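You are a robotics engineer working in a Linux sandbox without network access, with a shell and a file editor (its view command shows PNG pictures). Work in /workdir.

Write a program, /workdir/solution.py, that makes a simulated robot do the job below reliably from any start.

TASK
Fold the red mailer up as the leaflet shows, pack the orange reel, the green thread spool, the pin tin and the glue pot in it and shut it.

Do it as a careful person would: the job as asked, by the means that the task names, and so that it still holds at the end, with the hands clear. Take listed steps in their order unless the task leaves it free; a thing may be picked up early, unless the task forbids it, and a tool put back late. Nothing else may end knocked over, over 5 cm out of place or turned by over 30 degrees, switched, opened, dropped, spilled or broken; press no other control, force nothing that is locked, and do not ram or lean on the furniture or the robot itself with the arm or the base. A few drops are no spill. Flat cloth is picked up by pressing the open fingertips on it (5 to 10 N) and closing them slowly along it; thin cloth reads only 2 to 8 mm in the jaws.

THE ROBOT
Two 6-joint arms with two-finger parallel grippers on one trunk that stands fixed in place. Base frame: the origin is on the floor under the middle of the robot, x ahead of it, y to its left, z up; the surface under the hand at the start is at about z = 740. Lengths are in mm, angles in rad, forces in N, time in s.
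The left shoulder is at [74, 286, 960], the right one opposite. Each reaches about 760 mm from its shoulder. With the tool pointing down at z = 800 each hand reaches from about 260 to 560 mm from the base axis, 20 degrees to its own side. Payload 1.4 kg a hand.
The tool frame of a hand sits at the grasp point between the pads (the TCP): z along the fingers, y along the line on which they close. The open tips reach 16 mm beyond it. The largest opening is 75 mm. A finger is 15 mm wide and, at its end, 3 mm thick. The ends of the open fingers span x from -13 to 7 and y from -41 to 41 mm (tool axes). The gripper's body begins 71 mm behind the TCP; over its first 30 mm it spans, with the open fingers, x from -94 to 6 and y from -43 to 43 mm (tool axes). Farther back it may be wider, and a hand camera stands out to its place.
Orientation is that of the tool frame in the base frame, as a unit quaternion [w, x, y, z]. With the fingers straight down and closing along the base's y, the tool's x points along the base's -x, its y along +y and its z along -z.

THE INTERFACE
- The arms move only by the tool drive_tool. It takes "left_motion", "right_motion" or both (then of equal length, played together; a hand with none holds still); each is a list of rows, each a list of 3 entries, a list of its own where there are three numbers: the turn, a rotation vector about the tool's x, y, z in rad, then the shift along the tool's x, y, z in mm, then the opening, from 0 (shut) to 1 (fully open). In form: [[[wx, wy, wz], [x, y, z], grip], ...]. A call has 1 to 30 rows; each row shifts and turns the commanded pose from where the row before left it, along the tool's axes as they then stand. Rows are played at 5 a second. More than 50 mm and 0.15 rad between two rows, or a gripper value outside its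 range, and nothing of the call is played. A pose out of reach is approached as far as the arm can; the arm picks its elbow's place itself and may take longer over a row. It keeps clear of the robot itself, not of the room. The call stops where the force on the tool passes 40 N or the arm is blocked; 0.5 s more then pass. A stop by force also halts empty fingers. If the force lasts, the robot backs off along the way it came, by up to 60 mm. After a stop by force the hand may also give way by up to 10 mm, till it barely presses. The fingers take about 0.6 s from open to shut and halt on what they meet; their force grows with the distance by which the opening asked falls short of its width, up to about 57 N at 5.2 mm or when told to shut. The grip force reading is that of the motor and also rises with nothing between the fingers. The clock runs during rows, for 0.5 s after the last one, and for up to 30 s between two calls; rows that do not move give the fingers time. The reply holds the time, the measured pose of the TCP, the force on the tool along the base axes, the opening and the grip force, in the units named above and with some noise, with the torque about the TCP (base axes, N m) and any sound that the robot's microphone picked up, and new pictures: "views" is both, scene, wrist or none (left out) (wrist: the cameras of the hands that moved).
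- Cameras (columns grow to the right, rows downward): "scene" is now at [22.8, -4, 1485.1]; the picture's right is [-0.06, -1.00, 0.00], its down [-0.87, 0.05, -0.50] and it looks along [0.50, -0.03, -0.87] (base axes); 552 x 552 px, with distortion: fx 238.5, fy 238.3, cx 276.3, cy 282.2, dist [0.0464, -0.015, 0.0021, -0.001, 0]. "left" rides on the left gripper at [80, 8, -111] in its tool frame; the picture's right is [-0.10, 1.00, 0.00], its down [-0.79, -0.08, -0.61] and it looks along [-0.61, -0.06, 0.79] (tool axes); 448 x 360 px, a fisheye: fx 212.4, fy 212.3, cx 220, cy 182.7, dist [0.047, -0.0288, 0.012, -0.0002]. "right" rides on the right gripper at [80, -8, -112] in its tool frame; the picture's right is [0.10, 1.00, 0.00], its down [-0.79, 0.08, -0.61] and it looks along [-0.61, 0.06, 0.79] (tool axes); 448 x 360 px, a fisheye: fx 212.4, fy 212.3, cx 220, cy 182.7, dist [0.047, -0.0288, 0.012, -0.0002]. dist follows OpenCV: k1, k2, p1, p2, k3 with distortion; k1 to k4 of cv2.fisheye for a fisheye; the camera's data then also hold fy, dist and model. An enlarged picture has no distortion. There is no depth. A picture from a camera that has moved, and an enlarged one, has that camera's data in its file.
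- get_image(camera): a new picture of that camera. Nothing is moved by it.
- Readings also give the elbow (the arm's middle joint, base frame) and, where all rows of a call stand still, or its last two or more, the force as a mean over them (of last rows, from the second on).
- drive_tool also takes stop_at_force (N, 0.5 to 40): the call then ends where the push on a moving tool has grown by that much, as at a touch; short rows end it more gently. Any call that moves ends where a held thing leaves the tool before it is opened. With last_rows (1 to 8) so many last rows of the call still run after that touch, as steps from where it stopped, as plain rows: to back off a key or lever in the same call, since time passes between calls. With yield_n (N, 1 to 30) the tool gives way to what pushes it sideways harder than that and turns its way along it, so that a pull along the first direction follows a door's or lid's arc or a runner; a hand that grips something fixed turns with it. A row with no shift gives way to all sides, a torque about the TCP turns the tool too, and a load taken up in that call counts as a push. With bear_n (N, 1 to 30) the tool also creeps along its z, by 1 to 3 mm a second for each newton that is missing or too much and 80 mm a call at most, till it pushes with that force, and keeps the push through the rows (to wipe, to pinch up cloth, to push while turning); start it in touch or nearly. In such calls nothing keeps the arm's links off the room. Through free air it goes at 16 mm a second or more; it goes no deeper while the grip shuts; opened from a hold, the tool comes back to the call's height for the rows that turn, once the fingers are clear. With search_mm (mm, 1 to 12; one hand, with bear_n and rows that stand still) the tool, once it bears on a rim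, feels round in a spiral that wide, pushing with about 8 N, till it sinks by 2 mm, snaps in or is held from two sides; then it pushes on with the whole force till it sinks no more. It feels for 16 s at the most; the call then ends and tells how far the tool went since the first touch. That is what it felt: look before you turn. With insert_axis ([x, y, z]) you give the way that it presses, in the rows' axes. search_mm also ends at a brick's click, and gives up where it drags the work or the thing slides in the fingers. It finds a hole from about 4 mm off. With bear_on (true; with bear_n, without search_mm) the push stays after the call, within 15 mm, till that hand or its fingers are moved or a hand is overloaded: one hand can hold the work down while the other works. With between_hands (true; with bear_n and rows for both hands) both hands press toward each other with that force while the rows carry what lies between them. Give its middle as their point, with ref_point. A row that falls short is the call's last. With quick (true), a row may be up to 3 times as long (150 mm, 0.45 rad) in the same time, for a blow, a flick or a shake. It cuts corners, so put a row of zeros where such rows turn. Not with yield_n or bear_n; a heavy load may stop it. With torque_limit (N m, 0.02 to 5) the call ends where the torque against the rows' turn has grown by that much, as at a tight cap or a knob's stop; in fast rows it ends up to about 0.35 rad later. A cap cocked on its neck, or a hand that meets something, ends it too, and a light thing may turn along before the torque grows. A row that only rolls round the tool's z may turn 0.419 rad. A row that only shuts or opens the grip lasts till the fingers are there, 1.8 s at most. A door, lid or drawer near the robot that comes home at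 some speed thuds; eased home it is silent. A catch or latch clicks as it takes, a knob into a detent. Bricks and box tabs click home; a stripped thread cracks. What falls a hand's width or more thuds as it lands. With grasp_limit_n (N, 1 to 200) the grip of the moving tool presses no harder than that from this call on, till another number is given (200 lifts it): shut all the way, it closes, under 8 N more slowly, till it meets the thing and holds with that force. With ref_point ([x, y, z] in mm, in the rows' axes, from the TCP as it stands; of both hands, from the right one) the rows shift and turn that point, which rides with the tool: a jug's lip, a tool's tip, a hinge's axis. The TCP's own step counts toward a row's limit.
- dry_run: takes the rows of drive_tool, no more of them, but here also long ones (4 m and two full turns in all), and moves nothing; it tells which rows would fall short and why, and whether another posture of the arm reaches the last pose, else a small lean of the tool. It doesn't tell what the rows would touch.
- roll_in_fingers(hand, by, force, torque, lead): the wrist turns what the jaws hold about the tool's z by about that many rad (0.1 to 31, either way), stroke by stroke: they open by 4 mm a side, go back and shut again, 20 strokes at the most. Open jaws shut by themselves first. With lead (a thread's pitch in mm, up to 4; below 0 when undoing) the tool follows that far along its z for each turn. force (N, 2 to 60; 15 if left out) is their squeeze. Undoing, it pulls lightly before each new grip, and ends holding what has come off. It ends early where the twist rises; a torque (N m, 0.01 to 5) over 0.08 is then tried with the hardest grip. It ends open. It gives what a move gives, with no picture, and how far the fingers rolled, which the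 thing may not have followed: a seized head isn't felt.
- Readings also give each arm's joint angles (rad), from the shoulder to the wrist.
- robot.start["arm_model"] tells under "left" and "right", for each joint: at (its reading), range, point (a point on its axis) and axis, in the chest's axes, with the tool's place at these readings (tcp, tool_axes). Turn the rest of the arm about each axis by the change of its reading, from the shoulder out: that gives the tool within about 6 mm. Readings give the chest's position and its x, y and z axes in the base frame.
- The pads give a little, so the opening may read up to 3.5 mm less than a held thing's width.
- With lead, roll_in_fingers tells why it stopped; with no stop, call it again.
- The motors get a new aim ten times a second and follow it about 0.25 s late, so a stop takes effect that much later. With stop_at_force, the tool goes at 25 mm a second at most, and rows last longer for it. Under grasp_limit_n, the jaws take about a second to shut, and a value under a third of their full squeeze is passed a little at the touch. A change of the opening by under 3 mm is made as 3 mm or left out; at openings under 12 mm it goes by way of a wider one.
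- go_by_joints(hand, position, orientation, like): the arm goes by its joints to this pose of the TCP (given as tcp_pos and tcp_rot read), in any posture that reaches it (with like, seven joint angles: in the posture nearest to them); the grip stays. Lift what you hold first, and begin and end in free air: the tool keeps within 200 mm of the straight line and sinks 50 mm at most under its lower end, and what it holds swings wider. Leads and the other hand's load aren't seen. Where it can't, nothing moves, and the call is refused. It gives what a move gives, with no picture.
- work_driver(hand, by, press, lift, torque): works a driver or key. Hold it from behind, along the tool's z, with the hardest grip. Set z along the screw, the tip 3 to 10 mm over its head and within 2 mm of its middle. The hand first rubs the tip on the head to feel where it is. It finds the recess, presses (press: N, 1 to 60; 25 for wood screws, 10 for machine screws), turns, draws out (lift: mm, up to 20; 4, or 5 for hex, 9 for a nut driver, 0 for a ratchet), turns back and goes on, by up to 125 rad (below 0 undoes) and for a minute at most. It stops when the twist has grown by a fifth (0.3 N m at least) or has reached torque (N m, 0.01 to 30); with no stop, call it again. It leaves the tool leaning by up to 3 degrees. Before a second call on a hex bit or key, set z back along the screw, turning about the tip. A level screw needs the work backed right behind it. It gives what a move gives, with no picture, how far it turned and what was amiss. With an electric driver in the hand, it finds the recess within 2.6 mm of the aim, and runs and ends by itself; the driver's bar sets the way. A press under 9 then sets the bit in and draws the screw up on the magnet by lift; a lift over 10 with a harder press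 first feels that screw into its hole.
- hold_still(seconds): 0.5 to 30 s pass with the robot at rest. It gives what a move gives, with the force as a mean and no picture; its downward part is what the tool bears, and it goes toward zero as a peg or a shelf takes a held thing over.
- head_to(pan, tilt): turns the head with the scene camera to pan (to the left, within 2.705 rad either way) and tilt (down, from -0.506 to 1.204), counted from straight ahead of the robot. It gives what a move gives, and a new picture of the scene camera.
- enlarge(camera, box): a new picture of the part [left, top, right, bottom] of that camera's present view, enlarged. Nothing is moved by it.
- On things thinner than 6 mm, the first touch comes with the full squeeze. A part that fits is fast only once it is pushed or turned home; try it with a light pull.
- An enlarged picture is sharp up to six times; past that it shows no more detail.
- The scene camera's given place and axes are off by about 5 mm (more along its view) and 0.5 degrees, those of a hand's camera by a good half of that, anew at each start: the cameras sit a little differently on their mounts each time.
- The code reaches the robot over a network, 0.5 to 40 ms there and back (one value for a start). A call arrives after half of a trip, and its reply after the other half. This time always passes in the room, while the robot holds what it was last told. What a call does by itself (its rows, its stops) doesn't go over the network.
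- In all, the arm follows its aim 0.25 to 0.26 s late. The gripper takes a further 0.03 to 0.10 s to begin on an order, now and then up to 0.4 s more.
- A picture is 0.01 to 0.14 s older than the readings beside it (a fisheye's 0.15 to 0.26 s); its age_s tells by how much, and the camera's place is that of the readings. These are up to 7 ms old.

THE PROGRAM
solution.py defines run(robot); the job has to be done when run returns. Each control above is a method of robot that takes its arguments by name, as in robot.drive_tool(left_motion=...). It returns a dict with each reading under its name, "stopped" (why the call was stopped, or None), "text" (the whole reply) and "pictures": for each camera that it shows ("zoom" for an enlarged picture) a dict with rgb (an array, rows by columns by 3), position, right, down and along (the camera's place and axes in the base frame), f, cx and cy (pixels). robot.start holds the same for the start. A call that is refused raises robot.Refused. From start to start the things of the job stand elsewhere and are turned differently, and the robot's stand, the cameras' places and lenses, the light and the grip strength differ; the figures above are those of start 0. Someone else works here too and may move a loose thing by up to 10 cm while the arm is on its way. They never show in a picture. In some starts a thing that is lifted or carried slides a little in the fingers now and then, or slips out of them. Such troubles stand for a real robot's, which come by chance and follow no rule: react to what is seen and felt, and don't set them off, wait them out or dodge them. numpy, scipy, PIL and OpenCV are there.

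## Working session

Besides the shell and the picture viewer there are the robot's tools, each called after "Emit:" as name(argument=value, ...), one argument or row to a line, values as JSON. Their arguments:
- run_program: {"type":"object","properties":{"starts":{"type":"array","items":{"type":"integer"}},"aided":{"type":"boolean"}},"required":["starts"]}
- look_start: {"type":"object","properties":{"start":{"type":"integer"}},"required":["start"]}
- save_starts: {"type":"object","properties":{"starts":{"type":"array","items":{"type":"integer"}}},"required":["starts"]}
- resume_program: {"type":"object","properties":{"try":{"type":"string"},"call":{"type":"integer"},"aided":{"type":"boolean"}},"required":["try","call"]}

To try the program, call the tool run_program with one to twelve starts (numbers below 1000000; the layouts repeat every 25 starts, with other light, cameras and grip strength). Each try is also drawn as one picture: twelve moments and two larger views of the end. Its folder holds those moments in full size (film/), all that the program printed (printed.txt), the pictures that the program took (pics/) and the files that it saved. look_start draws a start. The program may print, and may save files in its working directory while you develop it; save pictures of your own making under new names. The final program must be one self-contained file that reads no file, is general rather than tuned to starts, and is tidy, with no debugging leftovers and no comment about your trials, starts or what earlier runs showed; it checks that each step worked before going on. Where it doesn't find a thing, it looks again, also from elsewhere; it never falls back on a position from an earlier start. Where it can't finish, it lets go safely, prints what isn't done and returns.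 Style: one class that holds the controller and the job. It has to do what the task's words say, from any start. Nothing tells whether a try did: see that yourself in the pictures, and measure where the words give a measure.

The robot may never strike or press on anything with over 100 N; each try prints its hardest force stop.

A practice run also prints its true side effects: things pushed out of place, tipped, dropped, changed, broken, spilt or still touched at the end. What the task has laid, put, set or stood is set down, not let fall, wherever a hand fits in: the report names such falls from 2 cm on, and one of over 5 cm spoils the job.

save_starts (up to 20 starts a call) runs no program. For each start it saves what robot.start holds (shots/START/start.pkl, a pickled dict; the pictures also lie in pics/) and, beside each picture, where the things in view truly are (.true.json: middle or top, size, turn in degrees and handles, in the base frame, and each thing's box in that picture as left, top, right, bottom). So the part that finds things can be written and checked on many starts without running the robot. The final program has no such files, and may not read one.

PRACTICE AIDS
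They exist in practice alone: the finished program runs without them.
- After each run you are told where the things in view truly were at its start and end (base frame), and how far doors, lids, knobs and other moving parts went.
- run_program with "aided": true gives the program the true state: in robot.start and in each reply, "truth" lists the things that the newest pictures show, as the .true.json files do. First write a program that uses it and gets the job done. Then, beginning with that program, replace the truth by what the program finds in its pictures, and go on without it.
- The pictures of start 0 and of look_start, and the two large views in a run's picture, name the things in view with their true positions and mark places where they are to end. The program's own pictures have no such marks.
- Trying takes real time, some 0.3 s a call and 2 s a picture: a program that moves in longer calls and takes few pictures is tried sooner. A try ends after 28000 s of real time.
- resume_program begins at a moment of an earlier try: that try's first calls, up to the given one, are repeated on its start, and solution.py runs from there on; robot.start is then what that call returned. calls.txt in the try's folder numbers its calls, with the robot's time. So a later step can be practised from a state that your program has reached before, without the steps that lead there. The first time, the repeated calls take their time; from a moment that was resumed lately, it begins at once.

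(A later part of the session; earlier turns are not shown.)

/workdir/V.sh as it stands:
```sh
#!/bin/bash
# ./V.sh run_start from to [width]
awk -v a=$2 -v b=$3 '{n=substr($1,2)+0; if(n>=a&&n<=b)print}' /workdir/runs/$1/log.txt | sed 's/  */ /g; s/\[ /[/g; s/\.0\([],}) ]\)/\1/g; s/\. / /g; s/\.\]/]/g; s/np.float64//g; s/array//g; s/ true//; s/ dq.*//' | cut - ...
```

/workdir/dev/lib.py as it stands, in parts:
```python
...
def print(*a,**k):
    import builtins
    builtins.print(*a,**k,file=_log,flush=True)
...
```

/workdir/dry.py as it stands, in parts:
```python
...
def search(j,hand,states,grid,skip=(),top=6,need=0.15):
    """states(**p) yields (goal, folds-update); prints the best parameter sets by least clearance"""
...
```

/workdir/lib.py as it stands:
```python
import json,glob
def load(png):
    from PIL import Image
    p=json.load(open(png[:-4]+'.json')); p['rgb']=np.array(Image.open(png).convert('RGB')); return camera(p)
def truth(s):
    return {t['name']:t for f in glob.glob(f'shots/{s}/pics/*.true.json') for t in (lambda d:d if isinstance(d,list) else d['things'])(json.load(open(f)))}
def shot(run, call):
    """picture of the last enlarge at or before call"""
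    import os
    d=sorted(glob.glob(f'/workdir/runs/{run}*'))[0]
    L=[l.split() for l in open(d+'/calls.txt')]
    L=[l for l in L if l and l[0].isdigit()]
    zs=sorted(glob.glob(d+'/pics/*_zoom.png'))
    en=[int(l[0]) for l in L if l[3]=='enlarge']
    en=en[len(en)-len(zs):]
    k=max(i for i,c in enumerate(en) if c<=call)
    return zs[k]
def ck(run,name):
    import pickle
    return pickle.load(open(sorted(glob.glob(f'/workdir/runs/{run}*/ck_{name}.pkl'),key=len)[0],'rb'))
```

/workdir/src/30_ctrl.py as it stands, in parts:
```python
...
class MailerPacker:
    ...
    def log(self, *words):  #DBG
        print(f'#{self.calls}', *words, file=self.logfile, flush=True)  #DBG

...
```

```bash
cd /workdir && cat src/70_items.py
```

```text
    # ---------------------------------------------------------------- finding, picking up and setting aside the items

    def map_table(self):
        """Note where the table has room to set a thing down, and where its near edge is."""
        view = self.overview()
        grid = table_grid((480, 0), (400, 750), 5)
        top = laid_on(grid, view, view.table | silhouette(view, self.pose, self.folds))
        top = cv2.morphologyEx(top, cv2.MORPH_CLOSE, cv2.getStructuringElement(cv2.MORPH_ELLIPSE, (19, 19)))
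        self.room = grid[5 * cv2.distanceTransform(top, cv2.DIST_L2, 5) > 50]
        self.table_edge = np.median(self.room[:, 0][np.unique(self.room[:, 1], return_index=True)[1]]) - 50
        self.log('table edge', self.table_edge, 'y', self.room[:, 1].min(), self.room[:, 1].max())  #DBG

    def spot(self, item, view, middle, half, least=0.5):
        """Note an item's place if the view shows it in this area."""
        score, place, yaw = spot_item(view, item, middle, half, max(half) / 200 + 0.4)
        t = self.truth.get(item.name)  #DBG
        self.log('spot', item.name, round(score, 2), place if t is None or place is None else (place[:2], 'err', (place - t['centre'])[:2], (yaw - t['yaw'] + 90) % 180 - 90 if item.size[0] > item.size[1] else ''))  #DBG
        if score > least:
            item.place, item.yaw = place, yaw
            item.hand = item.hand or ('left' if place[1] > self.pose[1] else 'right')
        return score > least

    def search_table(self, item, least):
        """Look for an item from the head: where it last was, then all over the table."""
        side = SIDE[item.hand] if item.hand else 1
        areas = [((500, y * side), (320, 240)) for y in (330, -330, 0, 620, -620)]
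        return any(self.spot(item, self.close_up(table_grid(middle, half, 20).reshape(-1, 3), 5), middle, half, least)
                   for middle, half in ([] if item.place is None else [(item.place[:2], (130, 130))]) + areas)

    def find_item(self, item):
        """Find an item; if it does not show, look again with the hands elsewhere, and be less strict."""
        if self.search_table(item, 0.5):
            return
        self.swing(**{hand: self.altered(self.parked(hand), (-190, 60 * SIDE[hand], 40)) for hand in HANDS})
        found = self.search_table(item, 0.5) or self.search_table(item, 0.3)
        self.stand_back()
        if not found:
            raise Setback(f'the {item.name} is not to be seen')

    @staticmethod
    def at_item(place, grip, opening=OPEN, up=0.0):
        """The waypoint of a grip on an item that stands at this place."""
        return stop(spin(grip.heading) @ [grip.past, 0, 0] + [*place[:2], TABLE + 8 + up],
                    pointing(grip.heading, grip.tilt), opening)

    def ease_of(self, item, place, grip):
        """How well a grip at a place suits the arm and keeps clear of the other things; below 0 it won't do."""
        goal = self.at_item(place, grip)
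        margin = min(self.posture(item.hand, pose)[1] for pose in (goal, self.drawn_back(goal, 60)))
        parts = goal.point + np.array([[0, 42, -5], [0, -42, -5], [86, 0, -135]]) @ goal.tool.T
        things = [(other.place, other.size[0] / 2, other.size[2]) for other in self.items
                  if other is not item and other.place is not None]
        things.append((self.at([0, 0, 0]), 105, 0.7 * self.folds['front']))
        gaps = [np.hypot(np.maximum(np.linalg.norm((parts - centre)[:, :2], axis=1) - radius, 0),
                         np.maximum(parts[:, 2] - TABLE - height, 0)) - [6, 6, 24] for centre, radius, height in things]
        return min(100 * margin - 4, np.min(gaps[:-1] if self.folds['front'] < 45 else gaps, initial=25))

    def grips_on(self, item, packing):
        """The grips on an item that will do, best first. To be packed it needs a given one."""
        oblong = item.size[0] > item.size[1]
        turns = range(90, 450, 180 if packing else 90) if oblong else range(0, 360, 15)
        outward = np.degrees(np.arctan2(item.place[1] - 300 * SIDE[item.hand], item.place[0] - 60))
        grips = [SimpleNamespace(heading=wrap(item.yaw + turned), turned=turned, tilt=tilt,
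                                 past=item.past if packing else 4, width=item.size[turned % 180 != 90])
                 for turned in turns for tilt in ([item.tilt] if packing else (5, 15, 24, 30, 35, 40, 44))]
        for grip in grips:
            grip.ease = self.ease_of(item, item.place, grip)
        return sorted((grip for grip in grips if grip.ease > 0),
                      key=lambda grip: abs(grip.tilt - 28) / 4 + abs(wrap(grip.heading - outward)) / 12 - grip.ease)

    def draw_in(self, item):
        """Hook shut fingertips over the far edge of an item that is out of reach of a grip, and drag it nearer."""
        hand, side = item.hand, SIDE[item.hand]
        heading = np.degrees(np.arctan2(item.place[1] - 300 * side, item.place[0] - 60))
        outward, round_one = spin(heading)[:, 0], item.size[0] == item.size[1]
        half = 0.5 / np.abs(spin(heading if round_one else item.yaw).T @ outward / item.size).max()
        hook = stop(item.place + (half + 8) * outward + [0, 0, item.size[2] / 2],
                    pointing(heading + 15 * side, 63, -90 * side), 0, (0, 0, -3))
        self.swing(rest=0, **{hand: self.drawn_back(self.altered(hook, (0, 0, 20)), 70)})
        self.follow(hand, [self.altered(hook, (0, 0, up)) for up in (25, 12, 6)])
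        self.move(3, **{hand: hook})
        self.move(4, **{hand: [self.altered(hook, -by * outward, push=hook.push - 2 * outward) for by in (12, 110)]})
        self.where(hand, 'drag')  #DBG
        self.move(5, rest=0, **{hand: self.altered(hook, [0, 0, 25] - 107 * outward)})

    def pick(self, item, grip):
        """Close in on an item, check from the hand that it is still there, and take it."""
        hand = item.hand
        self.swing(rest=0, **{hand: self.drawn_back(self.at_item(item.place, grip, up=50), 60)})
        self.move(rest=2, **{hand: self.drawn_back(self.at_item(item.place, grip), 35)})
        score, place, _ = spot_item(self.hand_view(hand), item, item.place[:2], (70, 70), 1)
        self.log('hand sees', round(score, 2), place is not None and spin(grip.heading).T @ (place - item.place))  #DBG
        if score < 0.4 or np.abs(spin(grip.heading).T @ (place - item.place) / [20, 11, 1]).max() > 1:
            raise Setback(f'the {item.name} is no longer where it was')
        self.follow(hand, [self.at_item(item.place, grip, up=up) for up in (26, 10, 0)], 8)
        self.where(hand, 'pick')  #DBG
        self.grip(hand, 0)
        self.log('width', self.arms[hand].width, self.reply[hand + '_gripper_force'])  #DBG
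        if abs(self.arms[hand].width - grip.width + 1) > 7:
            raise Setback(f'the grip missed the {item.name}')
        self.load = SimpleNamespace(item=item, hand=hand, grip=grip, place=item.place)
        self.move(10, rest=0, **{hand: self.at_item(item.place, grip, 0, 36)})

    def let_go(self, hand, by=8):
        """Open the jaws round what they have set down, once it is sure that they still hold it."""
        item, self.load = self.load.item, None
        self.where(hand, 'set ' + str(self.truth.get(item.name, {}).get('centre')))  #DBG
        if self.arms[hand].width < min(item.size) - 6:
            raise Setback(f'the {item.name} has slipped out of the fingers')
        self.grip(hand, min(self.arms[hand].width + by + 2, OPEN))

    def put_down(self, place, grip):
        """Set the held item down on the table."""
        item, hand = self.load.item, self.load.hand
        self.move(25, rest=0, **{hand: self.at_item(place, grip, 0, 36)})
        self.move(6, **{hand: self.at_item(place, grip, 0)})
        item.place = np.r_[place[:2], TABLE + item.size[2] / 2]
        self.let_go(hand, 30)

    def put_back(self):
        """Take the held item back to where it was picked up, unless it is lost."""
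        hand = self.load.hand
        if self.arms[hand].width < min(self.load.item.size) - 6:
            self.load = None
            return
        if abs(self.fingertip(hand)[1] - self.pose[1]) < 150 and self.folds['front'] > 45:
            lifted = self.altered(self.arms[hand].goal, (-20, 0, TABLE + 95 - self.fingertip(hand)[2]), opening=0)
            self.move(12, rest=0, **{hand: [lifted, self.aside(hand, lifted)]})
        self.put_down(self.load.place, self.load.grip)

    def parking(self, item, grip, edge):
        """A free place beyond the lane's edge for an item, and how to hold it there to leave it ready for packing."""
        spots = self.room[(SIDE[item.hand] * (self.room[:, 1] - edge) > 0) & (self.room[:, 0] > 380)]
        for other in self.items:
            if other is not item:
                spots = spots[np.linalg.norm((spots - other.place)[:, :2], axis=1) > 105]
        oblong = item.size[0] > item.size[1]

        def merit(down):
            askew = abs(wrap(2 * (down.heading - grip.turned + 90))) / 8 if oblong else abs(down.heading) / 40
            return min(self.ease_of(item, place, down), 12) - askew

        for place in sorted(spots, key=lambda spot: np.hypot(spot[0] - 410, 2 * (spot[1] - edge)))[:1200:20]:
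            down = max((SimpleNamespace(**{**vars(grip), 'heading': heading}) for heading in range(-120, 121, 10)),
                       key=merit)
            if self.ease_of(item, place, down) > 4:
                return place, down
        raise Setback(f'there is no room for the {item.name}')

    def set_aside(self, item, lane):
        """Get an item out of the lane (least and most y) in which the mailer is folded, ready to be packed."""
        hand, side = item.hand, SIDE[item.hand]
        edge = lane[side > 0] + side * item.size[0] / 2
        for _ in range(5):
            self.find_item(item)
            if side * (item.place[1] - edge) > -12 and any(grip.ease > 8 for grip in self.grips_on(item, True)):
                return
            grips = self.grips_on(item, False)
            if grips:
                place, down = self.parking(item, grips[0], edge)
                self.log('aside', item.name, vars(grips[0]), place, down.heading)  #DBG
                self.pick(item, grips[0])
                self.put_down(place, down)
            else:
                self.draw_in(item)
            self.rise(hand, by=60)
            self.stand_back(hand)
        raise Setback(f'the {item.name} cannot be set aside')

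    def clear_lane(self):
        """Move the items out of the way of the blank on its way to where it is creased, and of the hands that fold it."""
        self.map_table()
        swept = np.vstack([face for pose in slide_way(self.pose, LID_RIGHT) for face in corners(pose, FLAT)])
        lane = min(-380, swept[:, 1].min() - 30), max(330, swept[:, 1].max() + 30)
        self.log('lane', lane)  #DBG
        for item in self.items:
            self.find_item(item)
        for item in sorted(self.items, key=lambda item: -abs(item.place[1])):
            self.set_aside(item, lane)

    # ---------------------------------------------------------------- packing

    def in_box(self, item, out, ahead, up=0.0, opening=0.0):
        return self.beside(item.hand, out, CARD + 8 + up, item.tilt, opening, ahead=ahead, roll=0, veer=90)

    def gate(self, item, out, opening=0.0):
        """Waypoints from beside the box to over its front wall, in front of the wings."""
        return [self.in_box(item, 190, -40, 36, opening), self.in_box(item, 160, -40, 78, opening),
                self.in_box(item, out, -40, 78, opening)]

    def lower_in(self, item, out, ahead, up=0.0, opening=0.0):
        """Waypoints from over the front wall down into the box."""
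        return [self.in_box(item, out, max(ahead - 34, item.past + item.size[1] / 2 - 47), 66, opening),
                self.in_box(item, out, ahead, up, opening)]

    def leave_box(self, item, out, ahead):
        hand, opening = item.hand, self.arms[item.hand].goal.opening
        self.move(12, rest=0, **{hand: self.lower_in(item, out, ahead, 0, opening)[0]})
        self.move(rest=0, **{hand: self.gate(item, out, opening)[:0:-1]})
        self.stand_back(hand)

    def inside(self, item):
        """Where an item is (out, ahead) from the box's middle."""
        ahead, left, _ = spin((self.pose[2] + 45) % 90 - 45).T @ (item.place - self.at([0, 0, 0]))
        return SIDE[item.hand] * left, ahead

    def set_in(self, item):
        """Take an item from the table and set it down in the box."""
        hand, (out, ahead) = item.hand, np.add(item.entry, [0, item.past])
        grip = self.grips_on(item, True)[0]
        self.log('pack', item.name, vars(grip))  #DBG
        self.pick(item, grip)
        self.move(25, **{hand: self.gate(item, out)[0]})
        self.make_sure()
        self.move(20, rest=0, **{hand: self.gate(item, out)[1:]})
        self.move(8, rest=0, **{hand: self.lower_in(item, out, ahead, 5)})
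        self.where(hand, 'entry' + self.told())  #DBG
        out, ahead = np.add(item.spot, [0, item.past])
        self.move(5, **{hand: [self.in_box(item, out, ahead, 5), self.in_box(item, out, ahead, -1)]})
        self.peek()  #DBG
        item.place = self.in_box(item, *item.spot).point
        self.let_go(hand)
        self.leave_box(item, out, ahead)

    def shove(self, item):
        """Push an item sideways over the box's floor to where it is stowed."""
        hand, (out, ahead) = item.hand, self.inside(item)
        way, ahead = np.sign(item.stowed - out), np.clip(ahead, -16, 24) + 5
        reach = item.size[0] / 2 + 0.2 * item.size[2]
        start, end = out - way * (reach + 9), item.stowed - way * reach
        self.swing(rest=0, **{hand: self.gate(item, start)[1]})
        self.move(rest=0, **{hand: self.gate(item, start)[2]})
        self.move(10, rest=0, **{hand: self.lower_in(item, start, ahead)})
        self.follow(hand, [self.in_box(item, out, ahead) for out in np.linspace(start, end, 3)], 4)
        self.where(hand, 'shoved' + self.told()); self.peek()  #DBG
        self.move(6, rest=0, **{hand: self.in_box(item, end - 6 * way, ahead)})
        self.leave_box(item, end - 6 * way, ahead)

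    def pack(self, item):
        """Get an item to its place in the box."""
        for _ in range(5):
            self.carry()
            if not self.spot(item, self.view, self.pose[:2], (60, 95), 0.2):
                self.set_aside(item, (-200, 200))
                self.set_in(item)
            elif abs(self.inside(item)[0] - item.stowed) > 7:
                self.shove(item)
            else:
                return
        raise Setback(f'the {item.name} does not come to its place in the box')
```

```bash
cd /workdir && ./V.sh 087_start208 385 452 210; echo; ./V.sh 087_start207 412 425 210; echo; ./V.sh 087_start215 372 385 210
```

```text
#385 survey [411.6 -2.4 -89.8] {} 139 0.98 0.043 | [410, -4] -90 t0 frw=74 rfre=88 lefre=87 bw=80 rbe=87 lebe=86
#387 gripped l [2.6 -56.4 26.7] e [2.3 0 -3.3] F [0.1 0.6 3.7] w 2.0
#388 | [411, -4] -90 t0 frw=90 rfre=88 lefre=87 bw=80 rbe=86 lebe=86
#393 survey [412.1 -2 -89.9] {'back': 80} 297 0.97 0.037 | [411, -3] -90 t0 
#396 survey [412 -1.9 -89.9] {} 238 0.97 0.044 | [411, -3] -90 t0 lefre=87 frw=79 lebe=86 bw=80 rfre=88 tfl=19
#399 hold l [-32.4 3.5 2.5] e [3.6 -6.5 -0.5] F [-3 -1.2 25.9] w 0.0
#400 survey [412.8 -2.4 -89.9] {} 246 0.97 0.039 | [411, -4] -90 t0 lebe=86 lefre=87 bw=80 frw=79 rbe=86 rfre=88
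#407 back| [412, -4] -90 t0 lebe=86 bw=89 lefre=87 frw=79 rbe=86 r [100 64.5 100.6] e [2.6 -2.3 -0.6] F [-0.2 11.5 -0.7] w 0.0
#408 back| [412, -4] -90 t0 lebe=86 bw=89 lefre=87 frw=79 r [200.4 -0.5 100.7] e [0.4 -0.5 0.7] F [0.1 7.4 -1.8] w 0.0
#411 front| [412, -4] -90 t0 rfre=88 lebe=86 lefre=87 bw=89 frw=92 rbe=86 r [65.9 -57.7 49.2] e [0.9 0.3 4.2] F [3.7 -10.9 4 ] w 0.0
#412 front| [412, -4] -90 t0 lebe=86 bw=89 lefre=87 frw=79 rfre=88 r [129.6 -93.8 71.6] e [-0.4 1.2 1.6] F [-4.3 3.3 -2.8] w 0.0
#419 pry 17 55.8| [412, -4] -90 t0 riw=8 rwt=8 lebe=86 bw=89 lefre=87 frw=79 rbe=86 r [212.4 1.3 18.1] e [-1.4 1.3 4.4] F [10.7 -0.2 -3.7] w 24.8
#420 pry 36 57.7| [412, -4] -90 t0 riw=15 lebe=86 rwt=18 bw=89 lefre=87 frw=79 rbe=86 rfre=88 r [205.5 0.8 36.2] e [-2.2 0.8 6.4] F [7.6 -0.8 -1.9] w 24.4
#421 pry 54 58.8| [412, -4] -90 t0 riw=16 lebe=86 bw=89 lefre=87 rwt=34 frw=79 rbe=86 rfre=88 r [193.9 1 49.4] e [-1.6 1 4.9] F [5.2 -0 -1.8] w 24.4
#422 pry 72 60.2| [412, -4] -90 t0 riw=16 lebe=86 bw=89 lefre=87 frw=79 rwt=52 rbe=86 r [177.8 1.5 59.2] e [-3.4 1.5 5.8] F [3.2 -0.3 -2.3] w 24.2
#424 | [412, -4] -90 t0 riw=2 lebe=86 bw=89 lefre=87 frw=79 rwt=22
#425 follow [1.3 -1.4 1.1] lead [0 0 0] | [412, -4] -90 t0 lebe=86 bw=89 riw=2 lefre=87 frw=79 rwt=22
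#426 follow [0.8 0.1 1.8] lead [-0.7 0.7 -0.5] | [412, -4] -90 t0 riw=2 lebe=86 bw=89 lefre=87 frw=79 rwt=22
#427 follow [1.1 0.5 0.2] lead [-1.1 0.7 -1.4] | [412, -4] -90 t0 riw=2 lebe=86 bw=89 lefre=87 frw=79 rwt=22
#428 follow [0.1 -1.2 -0.4] lead [-1.6 0.4 -1.5] | [412, -4] -90 t0 riw=2 rwt=22 lebe=86 bw=89 lefre=87 frw=79
#429 follow [-0.6 2.3 2.6] lead [-1.7 1 -1.3] | [412, -4] -90 t0 riw=6 rwt=30 lebe=86 bw=89 lefre=87 frw=79 row=2 rfre=88
#430 follow [-0.2 0.6 -0.5] lead [-1.4 -0.1 -2.6] | [412, -4] -90 t0 riw=9 rwt=38 lebe=86 bw=89 lefre=87 frw=79 row=5 rfre=88 rbe=86
#431 follow [5.1 2.4 -1.9] lead [-1.3 -0.4 -2.4] | [412, -4] -90 t0 riw=10 rwt=44 row=12 lebe=86 bw=89 lefre=87 frw=79 rfre=88 rbe=86
#432 follow [3.7 3.9 1.5] lead [-3.8 -1.6 -1.4] | [412, -4] -90 t0 riw=8 rwt=42 row=37 lebe=86 bw=89 lefre=87 frw=79 rfre=88 rbe=86
#433 follow [-1.6 -0.7 -0.5] lead [-5.7 -3.6 -2.1] | [412, -4] -90 t0 rwt=28 riw=5 row=63 rfre=88 lebe=86 bw=89 lefre=87 frw=79 rbe=87
#434 follow [-2 -2.9 0.6] lead [-4.8 -3.2 -1.9] | [412, -4] -90 t0 rwt=28 riw=5 row=78 rfre=88 lebe=86 bw=89 lefre=87 rbe=88 frw=79
#435 follow [-2.3 1.8 4 ] lead [-3.9 -1.8 -2.2] | [412, -4] -90 t0 rwt=31 row=87 rfre=89 riw=5 rbe=89 lebe=86 bw=89 lefre=87 frw=79
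#435 up r [94.7 -3.2 76.9] e [1.6 3.7 6.2] F [2.9 -5.1 5.1] w 65.6
#436 choose 0 [18812, 14006, 15994] | [412, -4] -90 t0 rwt=31 row=87 rfre=89 riw=5 rbe=89 lebe=86 bw=89 lefre=87 frw=79
#437 follow [-9.6 2.3 9.5] lead [-2.7 -2.7 -4.2] | [412, -4] -90 t0 rwt=34 row=90 rfre=91 riw=7 rbe=90 lebe=86 bw=89 lefre=87 frw=79
#438 follow [-8.6 1.3 8.8] lead [2.1 -3.9 -9 ] | [412, -4] -90 t0 rwt=41 row=90 rfre=92 riw=8 rbe=90 lebe=86 bw=89 lefre=87 frw=79
#439 follow [-3.3 0.1 5.5] lead [6.4 -4.5 -13.3] | [412, -4] -90 t0 rwt=47 row=90 rfre=92 riw=10 rbe=90 lebe=86 bw=89 lefre=87 frw=79
#440 follow [3.5 -0.3 -2.7] lead [8.1 -4.6 -16.1] | [412, -4] -90 t0 rwt=63 row=90 rfre=95 riw=14 rbe=90 lebe=86 bw=89 lefre=87 frw=79
#441 follow [5.6 -1.7 -6.7] lead [6.3 -4.4 -14.8] | [412, -4] -90 t0 rwt=73 row=90 rfre=97 riw=21 rbe=90 lebe=86 bw=89 lefre=87 frw=80
#442 follow [5.5 -1.2 -5.2] lead [3.5 -3.6 -11.4] | [412, -4] -90 t0 row=90 rwt=75 rfre=98 riw=29 rbe=90 lebe=86 bw=89 lefre=87 frw=80
#442 over| [412, -4] -90 t0 row=90 rwt=75 rfre=98 riw=29 rbe=90 lebe=86 bw=89 lefre=87 frw=80 r [52.8 -6.2 56.4] e [2 2.3 6.2] F [4.6 -4 7.9] w 65.8
#443 astride r [96.6 -5.6 16.2] e [0.6 -0.6 4.2] F [4.7 -4.9 4.5] w 37.8
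#444 | [412, -4] -90 t0 riw=77 row=88 rfre=89 rwt=69 rbe=89 lebe=86 bw=89 lefre=87 frw=80
#450 pinch 1.1 | [413, -3] -89 t0 row=89 riw=99 rfre=90 rwt=65 rbe=89 frw=81 bw=89 lefre=86 r [85.2 -3.5 10.7] e [-0.9 1.5 2.9] F [5 -4.8 1.8] w 29.0
#451 pinch 2 | [412, -2] -89 t1 row=90 riw=105 rfre=91 rwt=63 rbe=90 frw=81 bw=89 lefre=86 r [84.9 -2.8 11.2] e [-1.3 2.2 3.4] F [3 -2.4 2.6] w 23.4
#452 pinch 2.3 | [412, 1] -89 t1 row=90 riw=112 rfre=91 rwt=64 rbe=90 frw=81 bw=89 lefre=86 r [85.8 -2.8 11.3] e [-0.4 2.2 3.5] F [4.4 -3.2 1.6] w 16.6

#412 follow [-8.1 -0.2 8.2] lead [-1.3 -5.4 -4.1] | [416, -1] -90 t0 rwt=36 row=90 rfre=90 riw=5 rbe=90 lefre=89 lebe=84 frw=92 bw=89
#413 follow [-7.4 -0.3 7.2] lead [2.7 -5.4 -8.2] | [416, -1] -90 t0 rwt=43 row=90 rfre=90 riw=7 rbe=90 lefre=89 lebe=84 frw=92 bw=89
#414 follow [-3.5 -0.3 3 ] lead [6.4 -5.2 -11.8] | [416, -1] -90 t0 rwt=56 row=90 rfre=90 riw=8 rbe=90 lefre=89 lebe=84 frw=92 bw=89
#415 follow [-0.8 -2.7 -1.4] lead [8.2 -5 -13.3] | [416, -1] -90 t0 rwt=66 row=90 rfre=90 riw=11 rbe=90 lefre=89 lebe=84 frw=92 bw=89
#416 follow [5.8 -1.6 -5 ] lead [8.6 -3.7 -12.6] | [416, -1] -90 t0 rwt=70 row=90 rfre=90 riw=25 rbe=90 lefre=89 lebe=84 frw=92 bw=89
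#417 follow [4.8 -1.5 -7.2] lead [5.7 -2.8 -10.1] | [416, -1] -90 t0 row=90 rfre=90 rwt=73 riw=36 rbe=90 lefre=89 lebe=84 frw=91 bw=89
#417 over| [416, -1] -90 t0 row=90 rfre=90 rwt=73 riw=36 rbe=90 lefre=89 lebe=84 frw=91 bw=89 r [52.2 -6.5 54.4] e [-0.9 1.4 2.9] F [3.5 -2.4 5.7] w 65.7
#418 astride r [95.3 -2.9 15.8] e [-0.7 2.1 3.8] F [4.6 -4.8 4.1] w 37.4
#419 | [416, -1] -90 t0 riw=48 row=89 rfre=90 rwt=98 rbe=89 lefre=89 lebe=84 frw=91 bw=89
#425 pinch 4 | [415, 1] -88 t0 riw=84 row=90 rfre=90 rwt=81 rbe=90 frw=91 bw=88 lefre=89 r [83.4 0.3 11.5] e [-2.7 5.3 3.7] F [3.4 -2.5 1.2] w 27.3

#372 choose 0 [20924, 15653, 17844] | [410, 0] -90 t0 rwt=34 row=86 rfre=89 riw=7 lefre=89 rbe=89 lebe=85 frw=92 bw=88
#373 follow [-9.2 0.7 8.5] lead [-2 -4.2 -5.8] | [410, 0] -90 t0 rwt=34 row=90 rfre=90 riw=7 rbe=90 lefre=89 lebe=85 frw=92 bw=88
#374 follow [-8.3 0.2 7.4] lead [2.6 -4.6 -10.1] | [410, 0] -90 t0 rwt=41 row=90 rfre=90 riw=9 rbe=90 lefre=89 lebe=85 frw=92 bw=88
#375 follow [-3.7 -2.2 2.9] lead [6.8 -4.7 -13.8] | [410, 0] -90 t0 rwt=51 row=90 rfre=90 riw=12 rbe=90 lefre=89 lebe=85 frw=92 bw=88
#376 follow [0.9 -2.2 -2.4] lead [8.6 -3.6 -15.2] | [410, 0] -90 t0 rwt=64 row=90 rfre=90 riw=13 rbe=90 lefre=89 lebe=85 frw=92 bw=88
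#377 follow [4.9 -1.6 -5.6] lead [8.2 -2.5 -14 ] | [410, 0] -90 t0 rwt=70 row=90 rfre=90 riw=23 rbe=90 lefre=89 lebe=85 frw=92 bw=88
#378 follow [5.3 -1.2 -6.9] lead [5.7 -1.7 -11.2] | [410, 0] -90 t0 row=90 rfre=90 rwt=73 riw=34 rbe=90 lefre=89 lebe=85 frw=92 bw=88
#378 over| [410, 0] -90 t0 row=90 rfre=90 rwt=73 riw=34 rbe=90 lefre=89 lebe=85 frw=92 bw=88 r [52.6 -6.2 54.7] e [-0.5 0.5 4.3] F [3.6 -2.8 6.5] w 66.1
#379 astride r [95.7 -4.9 16.2] e [-0.3 0.1 4.2] F [4.8 -5.9 3.4] w 37.2
#380 | [410, 0] -90 t0 riw=46 rfre=90 row=90 rwt=99 rbe=90 lefre=89 lebe=85 frw=91 bw=88
```

```bash
cd /workdir && cat > frw.py <<'E'
import glob,re,sys
for f in sorted(sum([glob.glob(f'runs/{a}*/log.txt') for a in sys.argv[1:]],[])):
    out=[]
    for l in open(f):
        m=re.search(r'frw=(-?\d+)',l)
        if not m: continue
        t=re.match(r'#\d+ (== \w+|\w*)',l).group(1)
        if t in('== walls','== ears1','== ears','ear','left','front','crush','alone','gauge'): out.append((t.replace('== ','').upper() if '==' in t else t[0])+m.group(1))
        if t=='' and 'gripped' in last: out.append('G'+m.group(1))
        if 'gripped' in l: pass
        last=l
        if t=='pry' and 'EARS' in ' '.join(out).replace('EARS1',''): out.append('PRY'+m.group(1)); break
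    print(f[5:17],' '.join(out))
E
sed -i 's/^    out=\[\]/    out=[];last=""/' frw.py; python3 frw.py 087 086 080 079; ./V.sh 087_start208 225 392 170 | grep -v "spot\|margin" | cut -c1-170
```

```text
079_start101 c149 c149 c150 c150 c151 c153 c90 c90 c90 c90 c90 c90 l89 l82 l82 l82 l82 l82 f92 f91 l90 l90
079_start102 c148 c148 c149 c149 c150 c151 c89 c89 c89 c89 c89 c89 l90 l83 l83 l82 f92 f90 l90 l90
079_start105 c147 c148 c148 c149 c149 c150 c89 c89 c89 c89 c89 c89 l89 l82 l82 l81 f92 f89
079_start106 c148 c149 c149 c150 c150 c152 c90 c90 c90 c90 c90 c90 l89 l83 l83 l83 f92 f91 l90 l90 l90
079_start109 c148 c148 c149 c149 c150 c151 c89 c89 c89 c89 c89 c89 l88 l82 l82 l82 f92 f90 l90 l90
079_start111 c149 c149 c149 c150 c151 c153 c90 c90 c90 c90 c90 c90 l88 l83 l83 l84 f92 f91 l90 l90 l90
079_start114 
079_start116 c149 c149 c150 c151 c152 c154 c91 c91 c91 c91 c91 c91 l89 l83 l83 l84 f92 f92 l90 l90
079_start117 c149 c150 c150 c151 c153 c155 c92 c92 c92 c92 c92 c92 l89 l84 l84 l85 f92 f92 l90 l90
079_start118 c149 c149 c150 c151 c153 c156 c92 c92 c92 c92 c92 c92 l89 l84 l84 l85 f92 f92
079_start121 c148 c149 c149 c150 c151 c152 c90 c90 c90 c90 c90 c90 l89 l82 l82 l82 f92 f91 f92 f91 l90 l90
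079_start123 c3 c5 c5
080_start103 
080_start104 c148 c149 c149 c150 c150 c152 c90 c90 c90 c89 c81 c74 l88 l82 l82 l83 f92 f90
080_start107 c148 c149 c149 c150 c151 c152 c90 c90 c90 c90 c82 c74 l86 l84 l84 l83 f92 f91 l90 l90
080_start108 c150 c150 c151 c153 c155 c158 c93 c93 c93 c93 c85 c80 l90 l85 l85 l63 l63 l63 l63
080_start110 c148 c148 c149 c149 c150 c152 c90 c90 c90 c90 c83 c73 l90 l83 l83 l83 f92 f90 f92 f90 f92 f90 l90 l90 l90
080_start112 
080_start113 c149 c149 c150 c150 c151 c153 c91 c91 c91 c88 c76 c76 l88 l82 l82 l83 f92 f91
080_start114 c148 c149 c149 c150 c151 c153 c90 c90 c90 c90 c88 c76 l89 l83 l83 l82 f92 f91
080_start115 c148 c149 c149 c150 c151 c153 c90 c90 c90 c88 c80 c75 l87 l82 l82 l82 f92 f91 l90 l90
080_start119 c149 c149 c149 c150 c152 c153 c91 c91 c91 c91 c86 c76 l89 l76 l76 l82 f92 f92 l90 l90
080_start120 c148 c149 c149 c150 c151 c152 c90 c90 c90 c90 c83 c74 l89 l82 l82 l83 f92 f91 l90 l90
080_start122 c149 c149 c149 c150 c151 c153 c91 c91 c91 c88 c78 c75 l90 l83 l83 l83 f92 f91 l90 l90 l90
086_start103 c148 c149 c149 c150 c151 c152 c90 c90 c90 c89 c80 c74 l89 l82 l82 l83 f92 f91 f92 f91
086_start104 c148 c149 c149 c150 c152 c153 c91 c91 c91 c88 c76 c76 l89 l83 l83 l84 f92 f92 f92 f92 f92 f92 f92 f92
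086_start108 c148 c148 c149 c149 c150 c150 c89 c89 c89 c87 c77 c72 l89 l82 l82 l83 f92 f90 l90 l90
086_start112 c148 c148 c149 c149 c150 c152 c90 c90 c90 c88 c76 c73 l90 l81 l81 l83 f92 f90 l90 l90
086_start113 c148 c148 c149 c150 c150 c152 c90 c90 c90 c86 c76 c73 l88 l82 l82 l82 f92 f90 f92 f90 f92 f90 f92 f90
086_start122 c148 c148 c149 c149 c150 c152 c90 c90 c90 c90 c85 c73 l88 l83 l83 l82 f92 f90 l90 l90 l90
086_start200 c149 c149 c149 c150 c151 c152 c90 c90 c90 c88 c75 c75 l89 l83 l83 l82 f92 f91 l90 l90
086_start201 c148 c149 c149 c150 c150 c152 c90 c90 c90 c88 c79 c73 l90 l82 l82 l82 f92 f90 l90 l90
086_start202 c148 c149 c149 c150 c151 c153 c90 c90 c90 c90 c90 c82 l87 l83 l83 l82 f92 f91 l90 l90
086_start205 c148 c149 c149 c150 c151 c153 c91 c91 c91 c90 c82 c75 l89 l83 l83 l83 f92 f91 f92 f91 l90 l90 l90
086_start206 c148 c148 c149 c149 c150 c151 c90 c90 c90 c88 c81 c72 l90 l82 l82 l81 f92 f90
086_start224 c148 c148 c149 c149 c150 c151 c90 c90 c90 c87 c75 c72 l89 l82 l82 l82 f92 f90 l90 l90
087_start103 c148 c149 c149 c150 c151 c153 c90 c90 c90 c90 c84 c75 l88 l82 l82 l83 f92 f91 l90 l90
087_start104 c149 c149 c150 c150 c151 c153 c91 c91 c91 c88 c75 c75 l88 l83 l83 l83 f92 f91 l90 l90
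087_start113 c148 c149 c149 c150 c151 c152 c90 c90 c90 c85 c74 c74 l88 l82 l82 l83 f92 f91 l90 l90
087_start206 c148 c149 c149 c150 c150 c152 c90 c90 c90 c90 c80 c74 l90 l83 l83 l82 f92 f91 l90 l90 l90
087_start207 c149 c149 c150 c150 c152 c154 c91 c91 c91 c90 c80 c76 l88 l83 l83 l83 f92 f92 l90 l90 l90
087_start208 c148 c148 c149 c149 c150 c151 c90 c90 c90 c87 c78 c72 l89 l83 l83 l61 l74 f92 f79 f92 f79
087_start209 c149 c149 c149 c150 c151 c152 c90 c90 c90 c90 c85 c75 l87 l83 l83 l84 f92 f91 l90 l90
087_start210 c149 c149 c149 c150 c151 c153 c91 c91 c91 c88 c79 c75 l89 l84 l84 l83 f92 f91 l90 l90 l90
087_start211 c149 c149 c150 c150 c152 c154 c91 c91 c91 c91 c81 c77 l87 l83 l83 l83 f92 f92 l90 l90 l90
087_start214 c148 c148 c149 c149 c150 c151 c89 c89 c89 c88 c80 c72 l89 l82 l82 l82 f92 f90 l90 l90 l90
087_start215 c149 c149 c150 c151 c152 c155 c92 c92 c92 c92 c88 c78 l90 l83 l83 l83 f92 f92 l90 l90 l90
087_start216 c148 c148 c149 c150 c150 c152 c90 c90 c90 c89 c79 c73 l89 l83 l83 l82 f92 f90 l90 l90
#227 survey [410.3 1.3 -110 ] {'back': 90} 272 0.96 0.041 | [409, 0] -110 t0 lefre=-17
#231 survey [410.4 1.4 -110 ] {} 163 0.94 0.056 | [409, 0] -110 t0 frw=90 bw=90 rfre=-18 lefre=-17 tfl=18
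#233 gripped l [1.8 -58.8 27.2] e [1.6 -2.3 -2.8] F [-1.9 -0.6 4.3] w 2.0
#234 | [408, 1] -110 t0 frw=90 bw=90 rfre=-18 lefre=-17 lebe=-36 rbe=-36
#239 survey [411.5 -0.8 -90.3] {'back': 89} 275 0.98 0.041 | [410, -2] -91 t0 lefre=-17 rfre=-18
#242 survey [411.6 -0.7 -90.3] {} 205 0.96 0.056 | [410, -2] -91 t0 frw=89 lefre=-17 bw=89 tfl=18 lebe=-36 rfre=-18
#245 hold l [-30.1 1.5 2.1] e [-0.1 -8.5 -0.9] F [2.3 -1.9 24.5] w 0.0
#246 survey [411.7 -0.8 -90.3] {} 226 0.97 0.051 | [410, -2] -91 t0 bw=89 frw=89 lefre=-17 lebe=-36 rbe=-36
#262 ear r [57.3 46.7 22.7] e [0.4 6.6 6 ] F [1.8 -4.7 4 ] w 0.0
#263 | [410, -2] -91 t0 rbe=169 frw=89 bw=80 lefre=-17 lebe=-36 rfre=-18
#264 left| [410, -2] -91 t0 frw=89 bw=80 lefre=-17 lebe=-36 rbe=87 r [217.2 32.7 79.1] e [-0.8 -1.2 -0.9] F [-1.7 -0.9 -5.2] w 0.0
#280 ear r [57.9 -41.1 17.5] e [0.4 -3 -0.6] F [1.3 4.9 -4.9] w 0.0
#281 | [411, -2] -91 t0 rfre=163 frw=83 bw=80 rbe=87 lefre=-17 lebe=-36
#282 left| [411, -2] -91 t0 frw=83 bw=80 lefre=-17 lebe=-36 rfre=88 rbe=87 r [218.9 -31.7 81.9] e [0.9 2.3 1.9] F [-4.5 -4.5 2.1] w 0.0
#288 survey [411.9 -0.4 -90.4] {'back': 80} 302 0.97 0.032 | [410, -2] -91 t0 lefre=-17
#288 gauge front 83.5 0.65
#288 gauge ('front ear', 1) 88 0.63
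#288 gauge ('back ear', 1) 86.5 0.36
#288 == ears1 | [410, -2] -91 t0 lefre=-17
#289 survey [412.1 -0.4 -90.5] {'back': 80} 300 0.97 0.034 | [410, -2] -91 t0 lefre=-17
#292 survey [412.1 -0.5 -90.5] {} 237 0.96 0.043 | [410, -2] -91 t0 frw=83 rfre=88 rbe=87 bw=80 tfl=18 lefre=-17
#295 hold r [33 4.4 1.3] e [3 -5.6 -1.7] F [-1.5 -2.4 23 ] w 0.0
#296 survey [412.3 -0.2 -90.5] {} 252 0.97 0.037 | [411, -1] -91 t0 bw=80 frw=83 rbe=87 rfre=88 lebe=-36
#312 ear l [-57.2 44.5 21.3] e [-0.3 6.5 4.2] F [-2.8 -5.6 4.3] w 0.0
#313 | [411, -2] -91 t0 lebe=164 bw=78 frw=83 rfre=88 rbe=87 lefre=-17
#314 left| [411, -2] -91 t0 bw=78 frw=83 rfre=88 rbe=87 lebe=86 l [-217.5 37.1 81.7] e [0.5 3.2 1.7] F [2.4 0 -4.2] w 0.0
#330 ear l [-57.4 -39.7 18.4] e [-1 8.6 -1.4] F [-0.1 7.5 -4.6] w 0.0
#331 | [411, -2] -91 t0 lefre=135 bw=78 rbe=87 lebe=86 frw=33 rfre=88
#332 left| [411, -2] -91 t0 bw=78 rbe=87 frw=61 rfre=88 lebe=86 l [-214.5 -31.3 78.8] e [3.5 2.6 -1.2] F [3.9 -4.9 2.2] w 0.0
#338 survey [410.4 -0.9 -90.4] {'back': 76} 281 0.9 0.03 | [410, -2] -91 t0 
#338 gauge front 83.5 0.07
#338 gauge ('front ear', -1) 71.5 0.56
#338 gauge ('back ear', -1) 86.5 0.27
#338 == failed | [410, -2] -91 t0 
#339 survey [411.4 -1 -90.4] {'back': 77} 271 0.96 0.029 | [410, -2] -91 t0 
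#342 survey [411.3 -0.8 -90.3] {} 126 0.97 0.035 | [410, -2] -91 t0 frw=61 rfre=88 lefre=72 bw=78 rbe=87 lebe=86
#344 gripped l [1 -57 26] e [0.9 -0.6 -4 ] F [0.4 1.7 6 ] w 2.0
#345 | [411, -3] -90 t0 frw=90 rfre=88 lefre=72 bw=79 lebe=86 rbe=87
#350 survey [412.3 -1.8 -89.9] {'back': 79} 293 0.96 0.037 | [411, -3] -90 t0 
#353 survey [412.3 -1.9 -89.9] {} 230 0.95 0.044 | [411, -3] -90 t0 frw=79 rfre=88 rbe=87 bw=80 lefre=72 tfl=18 lebe=86
#356 hold r [31.6 4.1 1.7] e [1.6 -5.9 -1.3] F [-1.3 -0.3 23.4] w 0.0
#357 survey [412.4 -1.7 -89.9] {} 243 0.95 0.039 | [411, -3] -90 t0 bw=80 frw=79 rbe=87 rfre=88 lebe=86 lefre=72
#373 ear l [-57.9 -41 17.6] e [0.2 -4 -1.2] F [-1.7 6 -3.5] w 0.0
#374 | [411, -3] -90 t0 lefre=159 bw=80 frw=74 rbe=87 rfre=88 lebe=86
#375 left| [411, -3] -90 t0 bw=80 frw=74 rbe=87 rfre=88 lebe=86 lefre=87 l [-215.4 -31.5 79.7] e [2.6 2.5 -0.3] F [4.2 -5.4 1.7] w 0.0
#381 survey [411.6 -2.6 -89.9] {'back': 79} 294 0.96 0.035 | [410, -4] -90 t0 
#381 gauge front 74.5 0.69
#381 gauge ('front ear', -1) 86.5 0.57
#381 gauge ('back ear', -1) 86.5 0.28
#381 == ears | [410, -4] -90 t0 
#382 survey [411.7 -2.7 -89.8] {'back': 79} 291 0.95 0.038 | [410, -4] -90 t0 
#385 survey [411.6 -2.4 -89.8] {} 139 0.98 0.043 | [410, -4] -90 t0 frw=74 rfre=88 lefre=87 bw=80 rbe=87 lebe=86
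#387 gripped l [2.6 -56.4 26.7] e [2.3 0 -3.3] F [0.1 0.6 3.7] w 2.0
#388 | [411, -4] -90 t0 frw=90 rfre=88 lefre=87 bw=80 rbe=86 lebe=86
```

```bash
cd /workdir && cat M.py | head -30; python3 M.py 3 600 087_start208:331 087_start208:374 087_start209:290 2>&1 | tail -3; grep -n " ear l" -A1 runs/087_start2*/log.txt runs/080_start1{08,19}/log.txt | grep -A1 "\-[34][0-9]\.[0-9] .*\] e" | sed 's/  */ /g; s/runs.//; s/.log.txt//' | cut -c1-150
```

```text
import sys,glob,json
from PIL import Image
exec(open('/workdir/lib.py').read())
# M.py cols size run:call ...
cols,size=int(sys.argv[1]),int(sys.argv[2]); A=sys.argv[3:]
W=Image.new('RGB',(cols*size,((len(A)-1)//cols+1)*size))
for i,a in enumerate(A):
    r,c=a.split(':'); im=Image.open(shot(r,int(c))).convert('RGB'); im.thumbnail((size,size)) if im.size[0]>size else None
    im=im.resize((size,int(size*im.size[1]/im.size[0]))).point(lambda v:255*(v/255)**0.7)
    W.paste(im,(i%cols*size,i//cols*size))
W.save('/workdir/pics/m1.png')
087_start207:130:#359 ear l [-57.2 -41.7 18.2] e [-0.1 -5.2 -3. ] F [-0.7 2.6 -4.8] w 0.0
087_start207-131-#360 | true [415.0, 1.0] -90.0 t0 lefre=166 bw=78 frw=83 rfre=89 rbe=86 lebe=84
--
087_start208:120:#330 ear l [-57.4 -39.7 18.4] e [-1. 8.6 -1.4] F [-0.1 7.5 -4.6] w 0.0
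087_start208-121-#331 | true [411.0, -2.0] -91.0 t0 lefre=135 bw=78 rbe=87 lebe=86 frw=33 rfre=88
--
087_start209:118:#318 ear l [-57.6 -41.5 17.7] e [-0.4 -2.2 -2. ] F [-0.7 4.8 -4.7] w 0.0
087_start209-119-#319 | true [417.0, 2.0] -90.0 t0 lefre=164 bw=78 frw=84 rfre=90 rbe=87 lebe=87
--
087_start210:123:#333 ear l [-58.2 -41.6 18.1] e [-0.9 -4.5 -1.1] F [ 0.2 4.7 -4.2] w 0.0
087_start210-124-#334 | true [409.0, 0.0] -90.0 t0 lefre=164 frw=83 bw=78 rfre=89 rbe=86 lebe=85
--
087_start211:113:#319 ear l [-57.4 -41.3 17.8] e [ 1.2 -5.2 -0.1] F [-1.2 5.1 -4.7] w 0.0
087_start211-114-#320 | true [413.0, 3.0] -90.0 t0 lefre=166 frw=83 bw=78 rfre=90 rbe=85 lebe=85
--
087_start214:174:#420 ear l [-57.5 -42.6 16.8] e [-1.4 -2.8 -1.8] F [-1.9 6. -5. ] w 0.0
087_start214-175-#421 | true [413.0, -1.0] -90.0 t0 lefre=166 frw=82 bw=76 rfre=90 rbe=85 lebe=84
--
087_start215:109:#320 ear l [-57.1 -40.6 17.4] e [ 1.6 -3.2 -1.6] F [-0.2 5. -4.6] w 0.0
087_start215-110-#321 | true [409.0, 2.0] -90.0 t0 lefre=164 frw=83 rfre=89 bw=77 rbe=85 lebe=85
--
087_start216:127:#344 ear l [-57.8 -41.7 17.6] e [-1. -5.2 -2.3] F [-1.4 5.5 -3.8] w 0.0
087_start216-128-#345 | true [415.0, 1.0] -90.0 t0 lefre=166 bw=78 frw=82 rfre=88 rbe=86 lebe=85
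--
080_start108:127:#335 ear l [-58.8 -39.9 17.6] e [-1.7 8.3 -2.7] F [-1.8 6.5 -5. ] w 0.0
080_start108-128-#336 | true [412.0, 1.0] -90.0 t0 lefre=139 bw=78 rbe=86 lebe=86 frw=34 rfre=90
--
080_start108:139:#366 ear l [-60.8 -39.8 11.7] e [ -5.3 1.1 -13.6] F [-3. 6.3 -7.6] w 0.0 dq [-12 44 -12 -8 53 -13]
080_start108-140-#367 | true [411.0, 0.0] -90.0 t0 lefre=148 bw=78 rbe=86 frw=46 lebe=86 rfre=90
--
080_start108:151:#397 ear l [-61.3 -39.6 13.8] e [-3.6 1.1 -9. ] F [-2.8 6.7 -5.9] w 0.0 dq [-10 33 -11 -8 42 -13]
080_start108-152-#398 | true [411.0, 0.0] -90.0 t0 lefre=147 bw=78 rbe=86 frw=44 lebe=86 rfre=90
--
080_start119:124:#350 ear l [-57.1 -42.9 16.9] e [ 1.9 -6.8 -2.4] F [-0.5 6.5 -4.5] w 0.0
080_start119-125-#351 | true [410.0, 0.0] -90.0 t0 lefre=167 frw=82 bw=77 rfre=90 rbe=86 lebe=83
```

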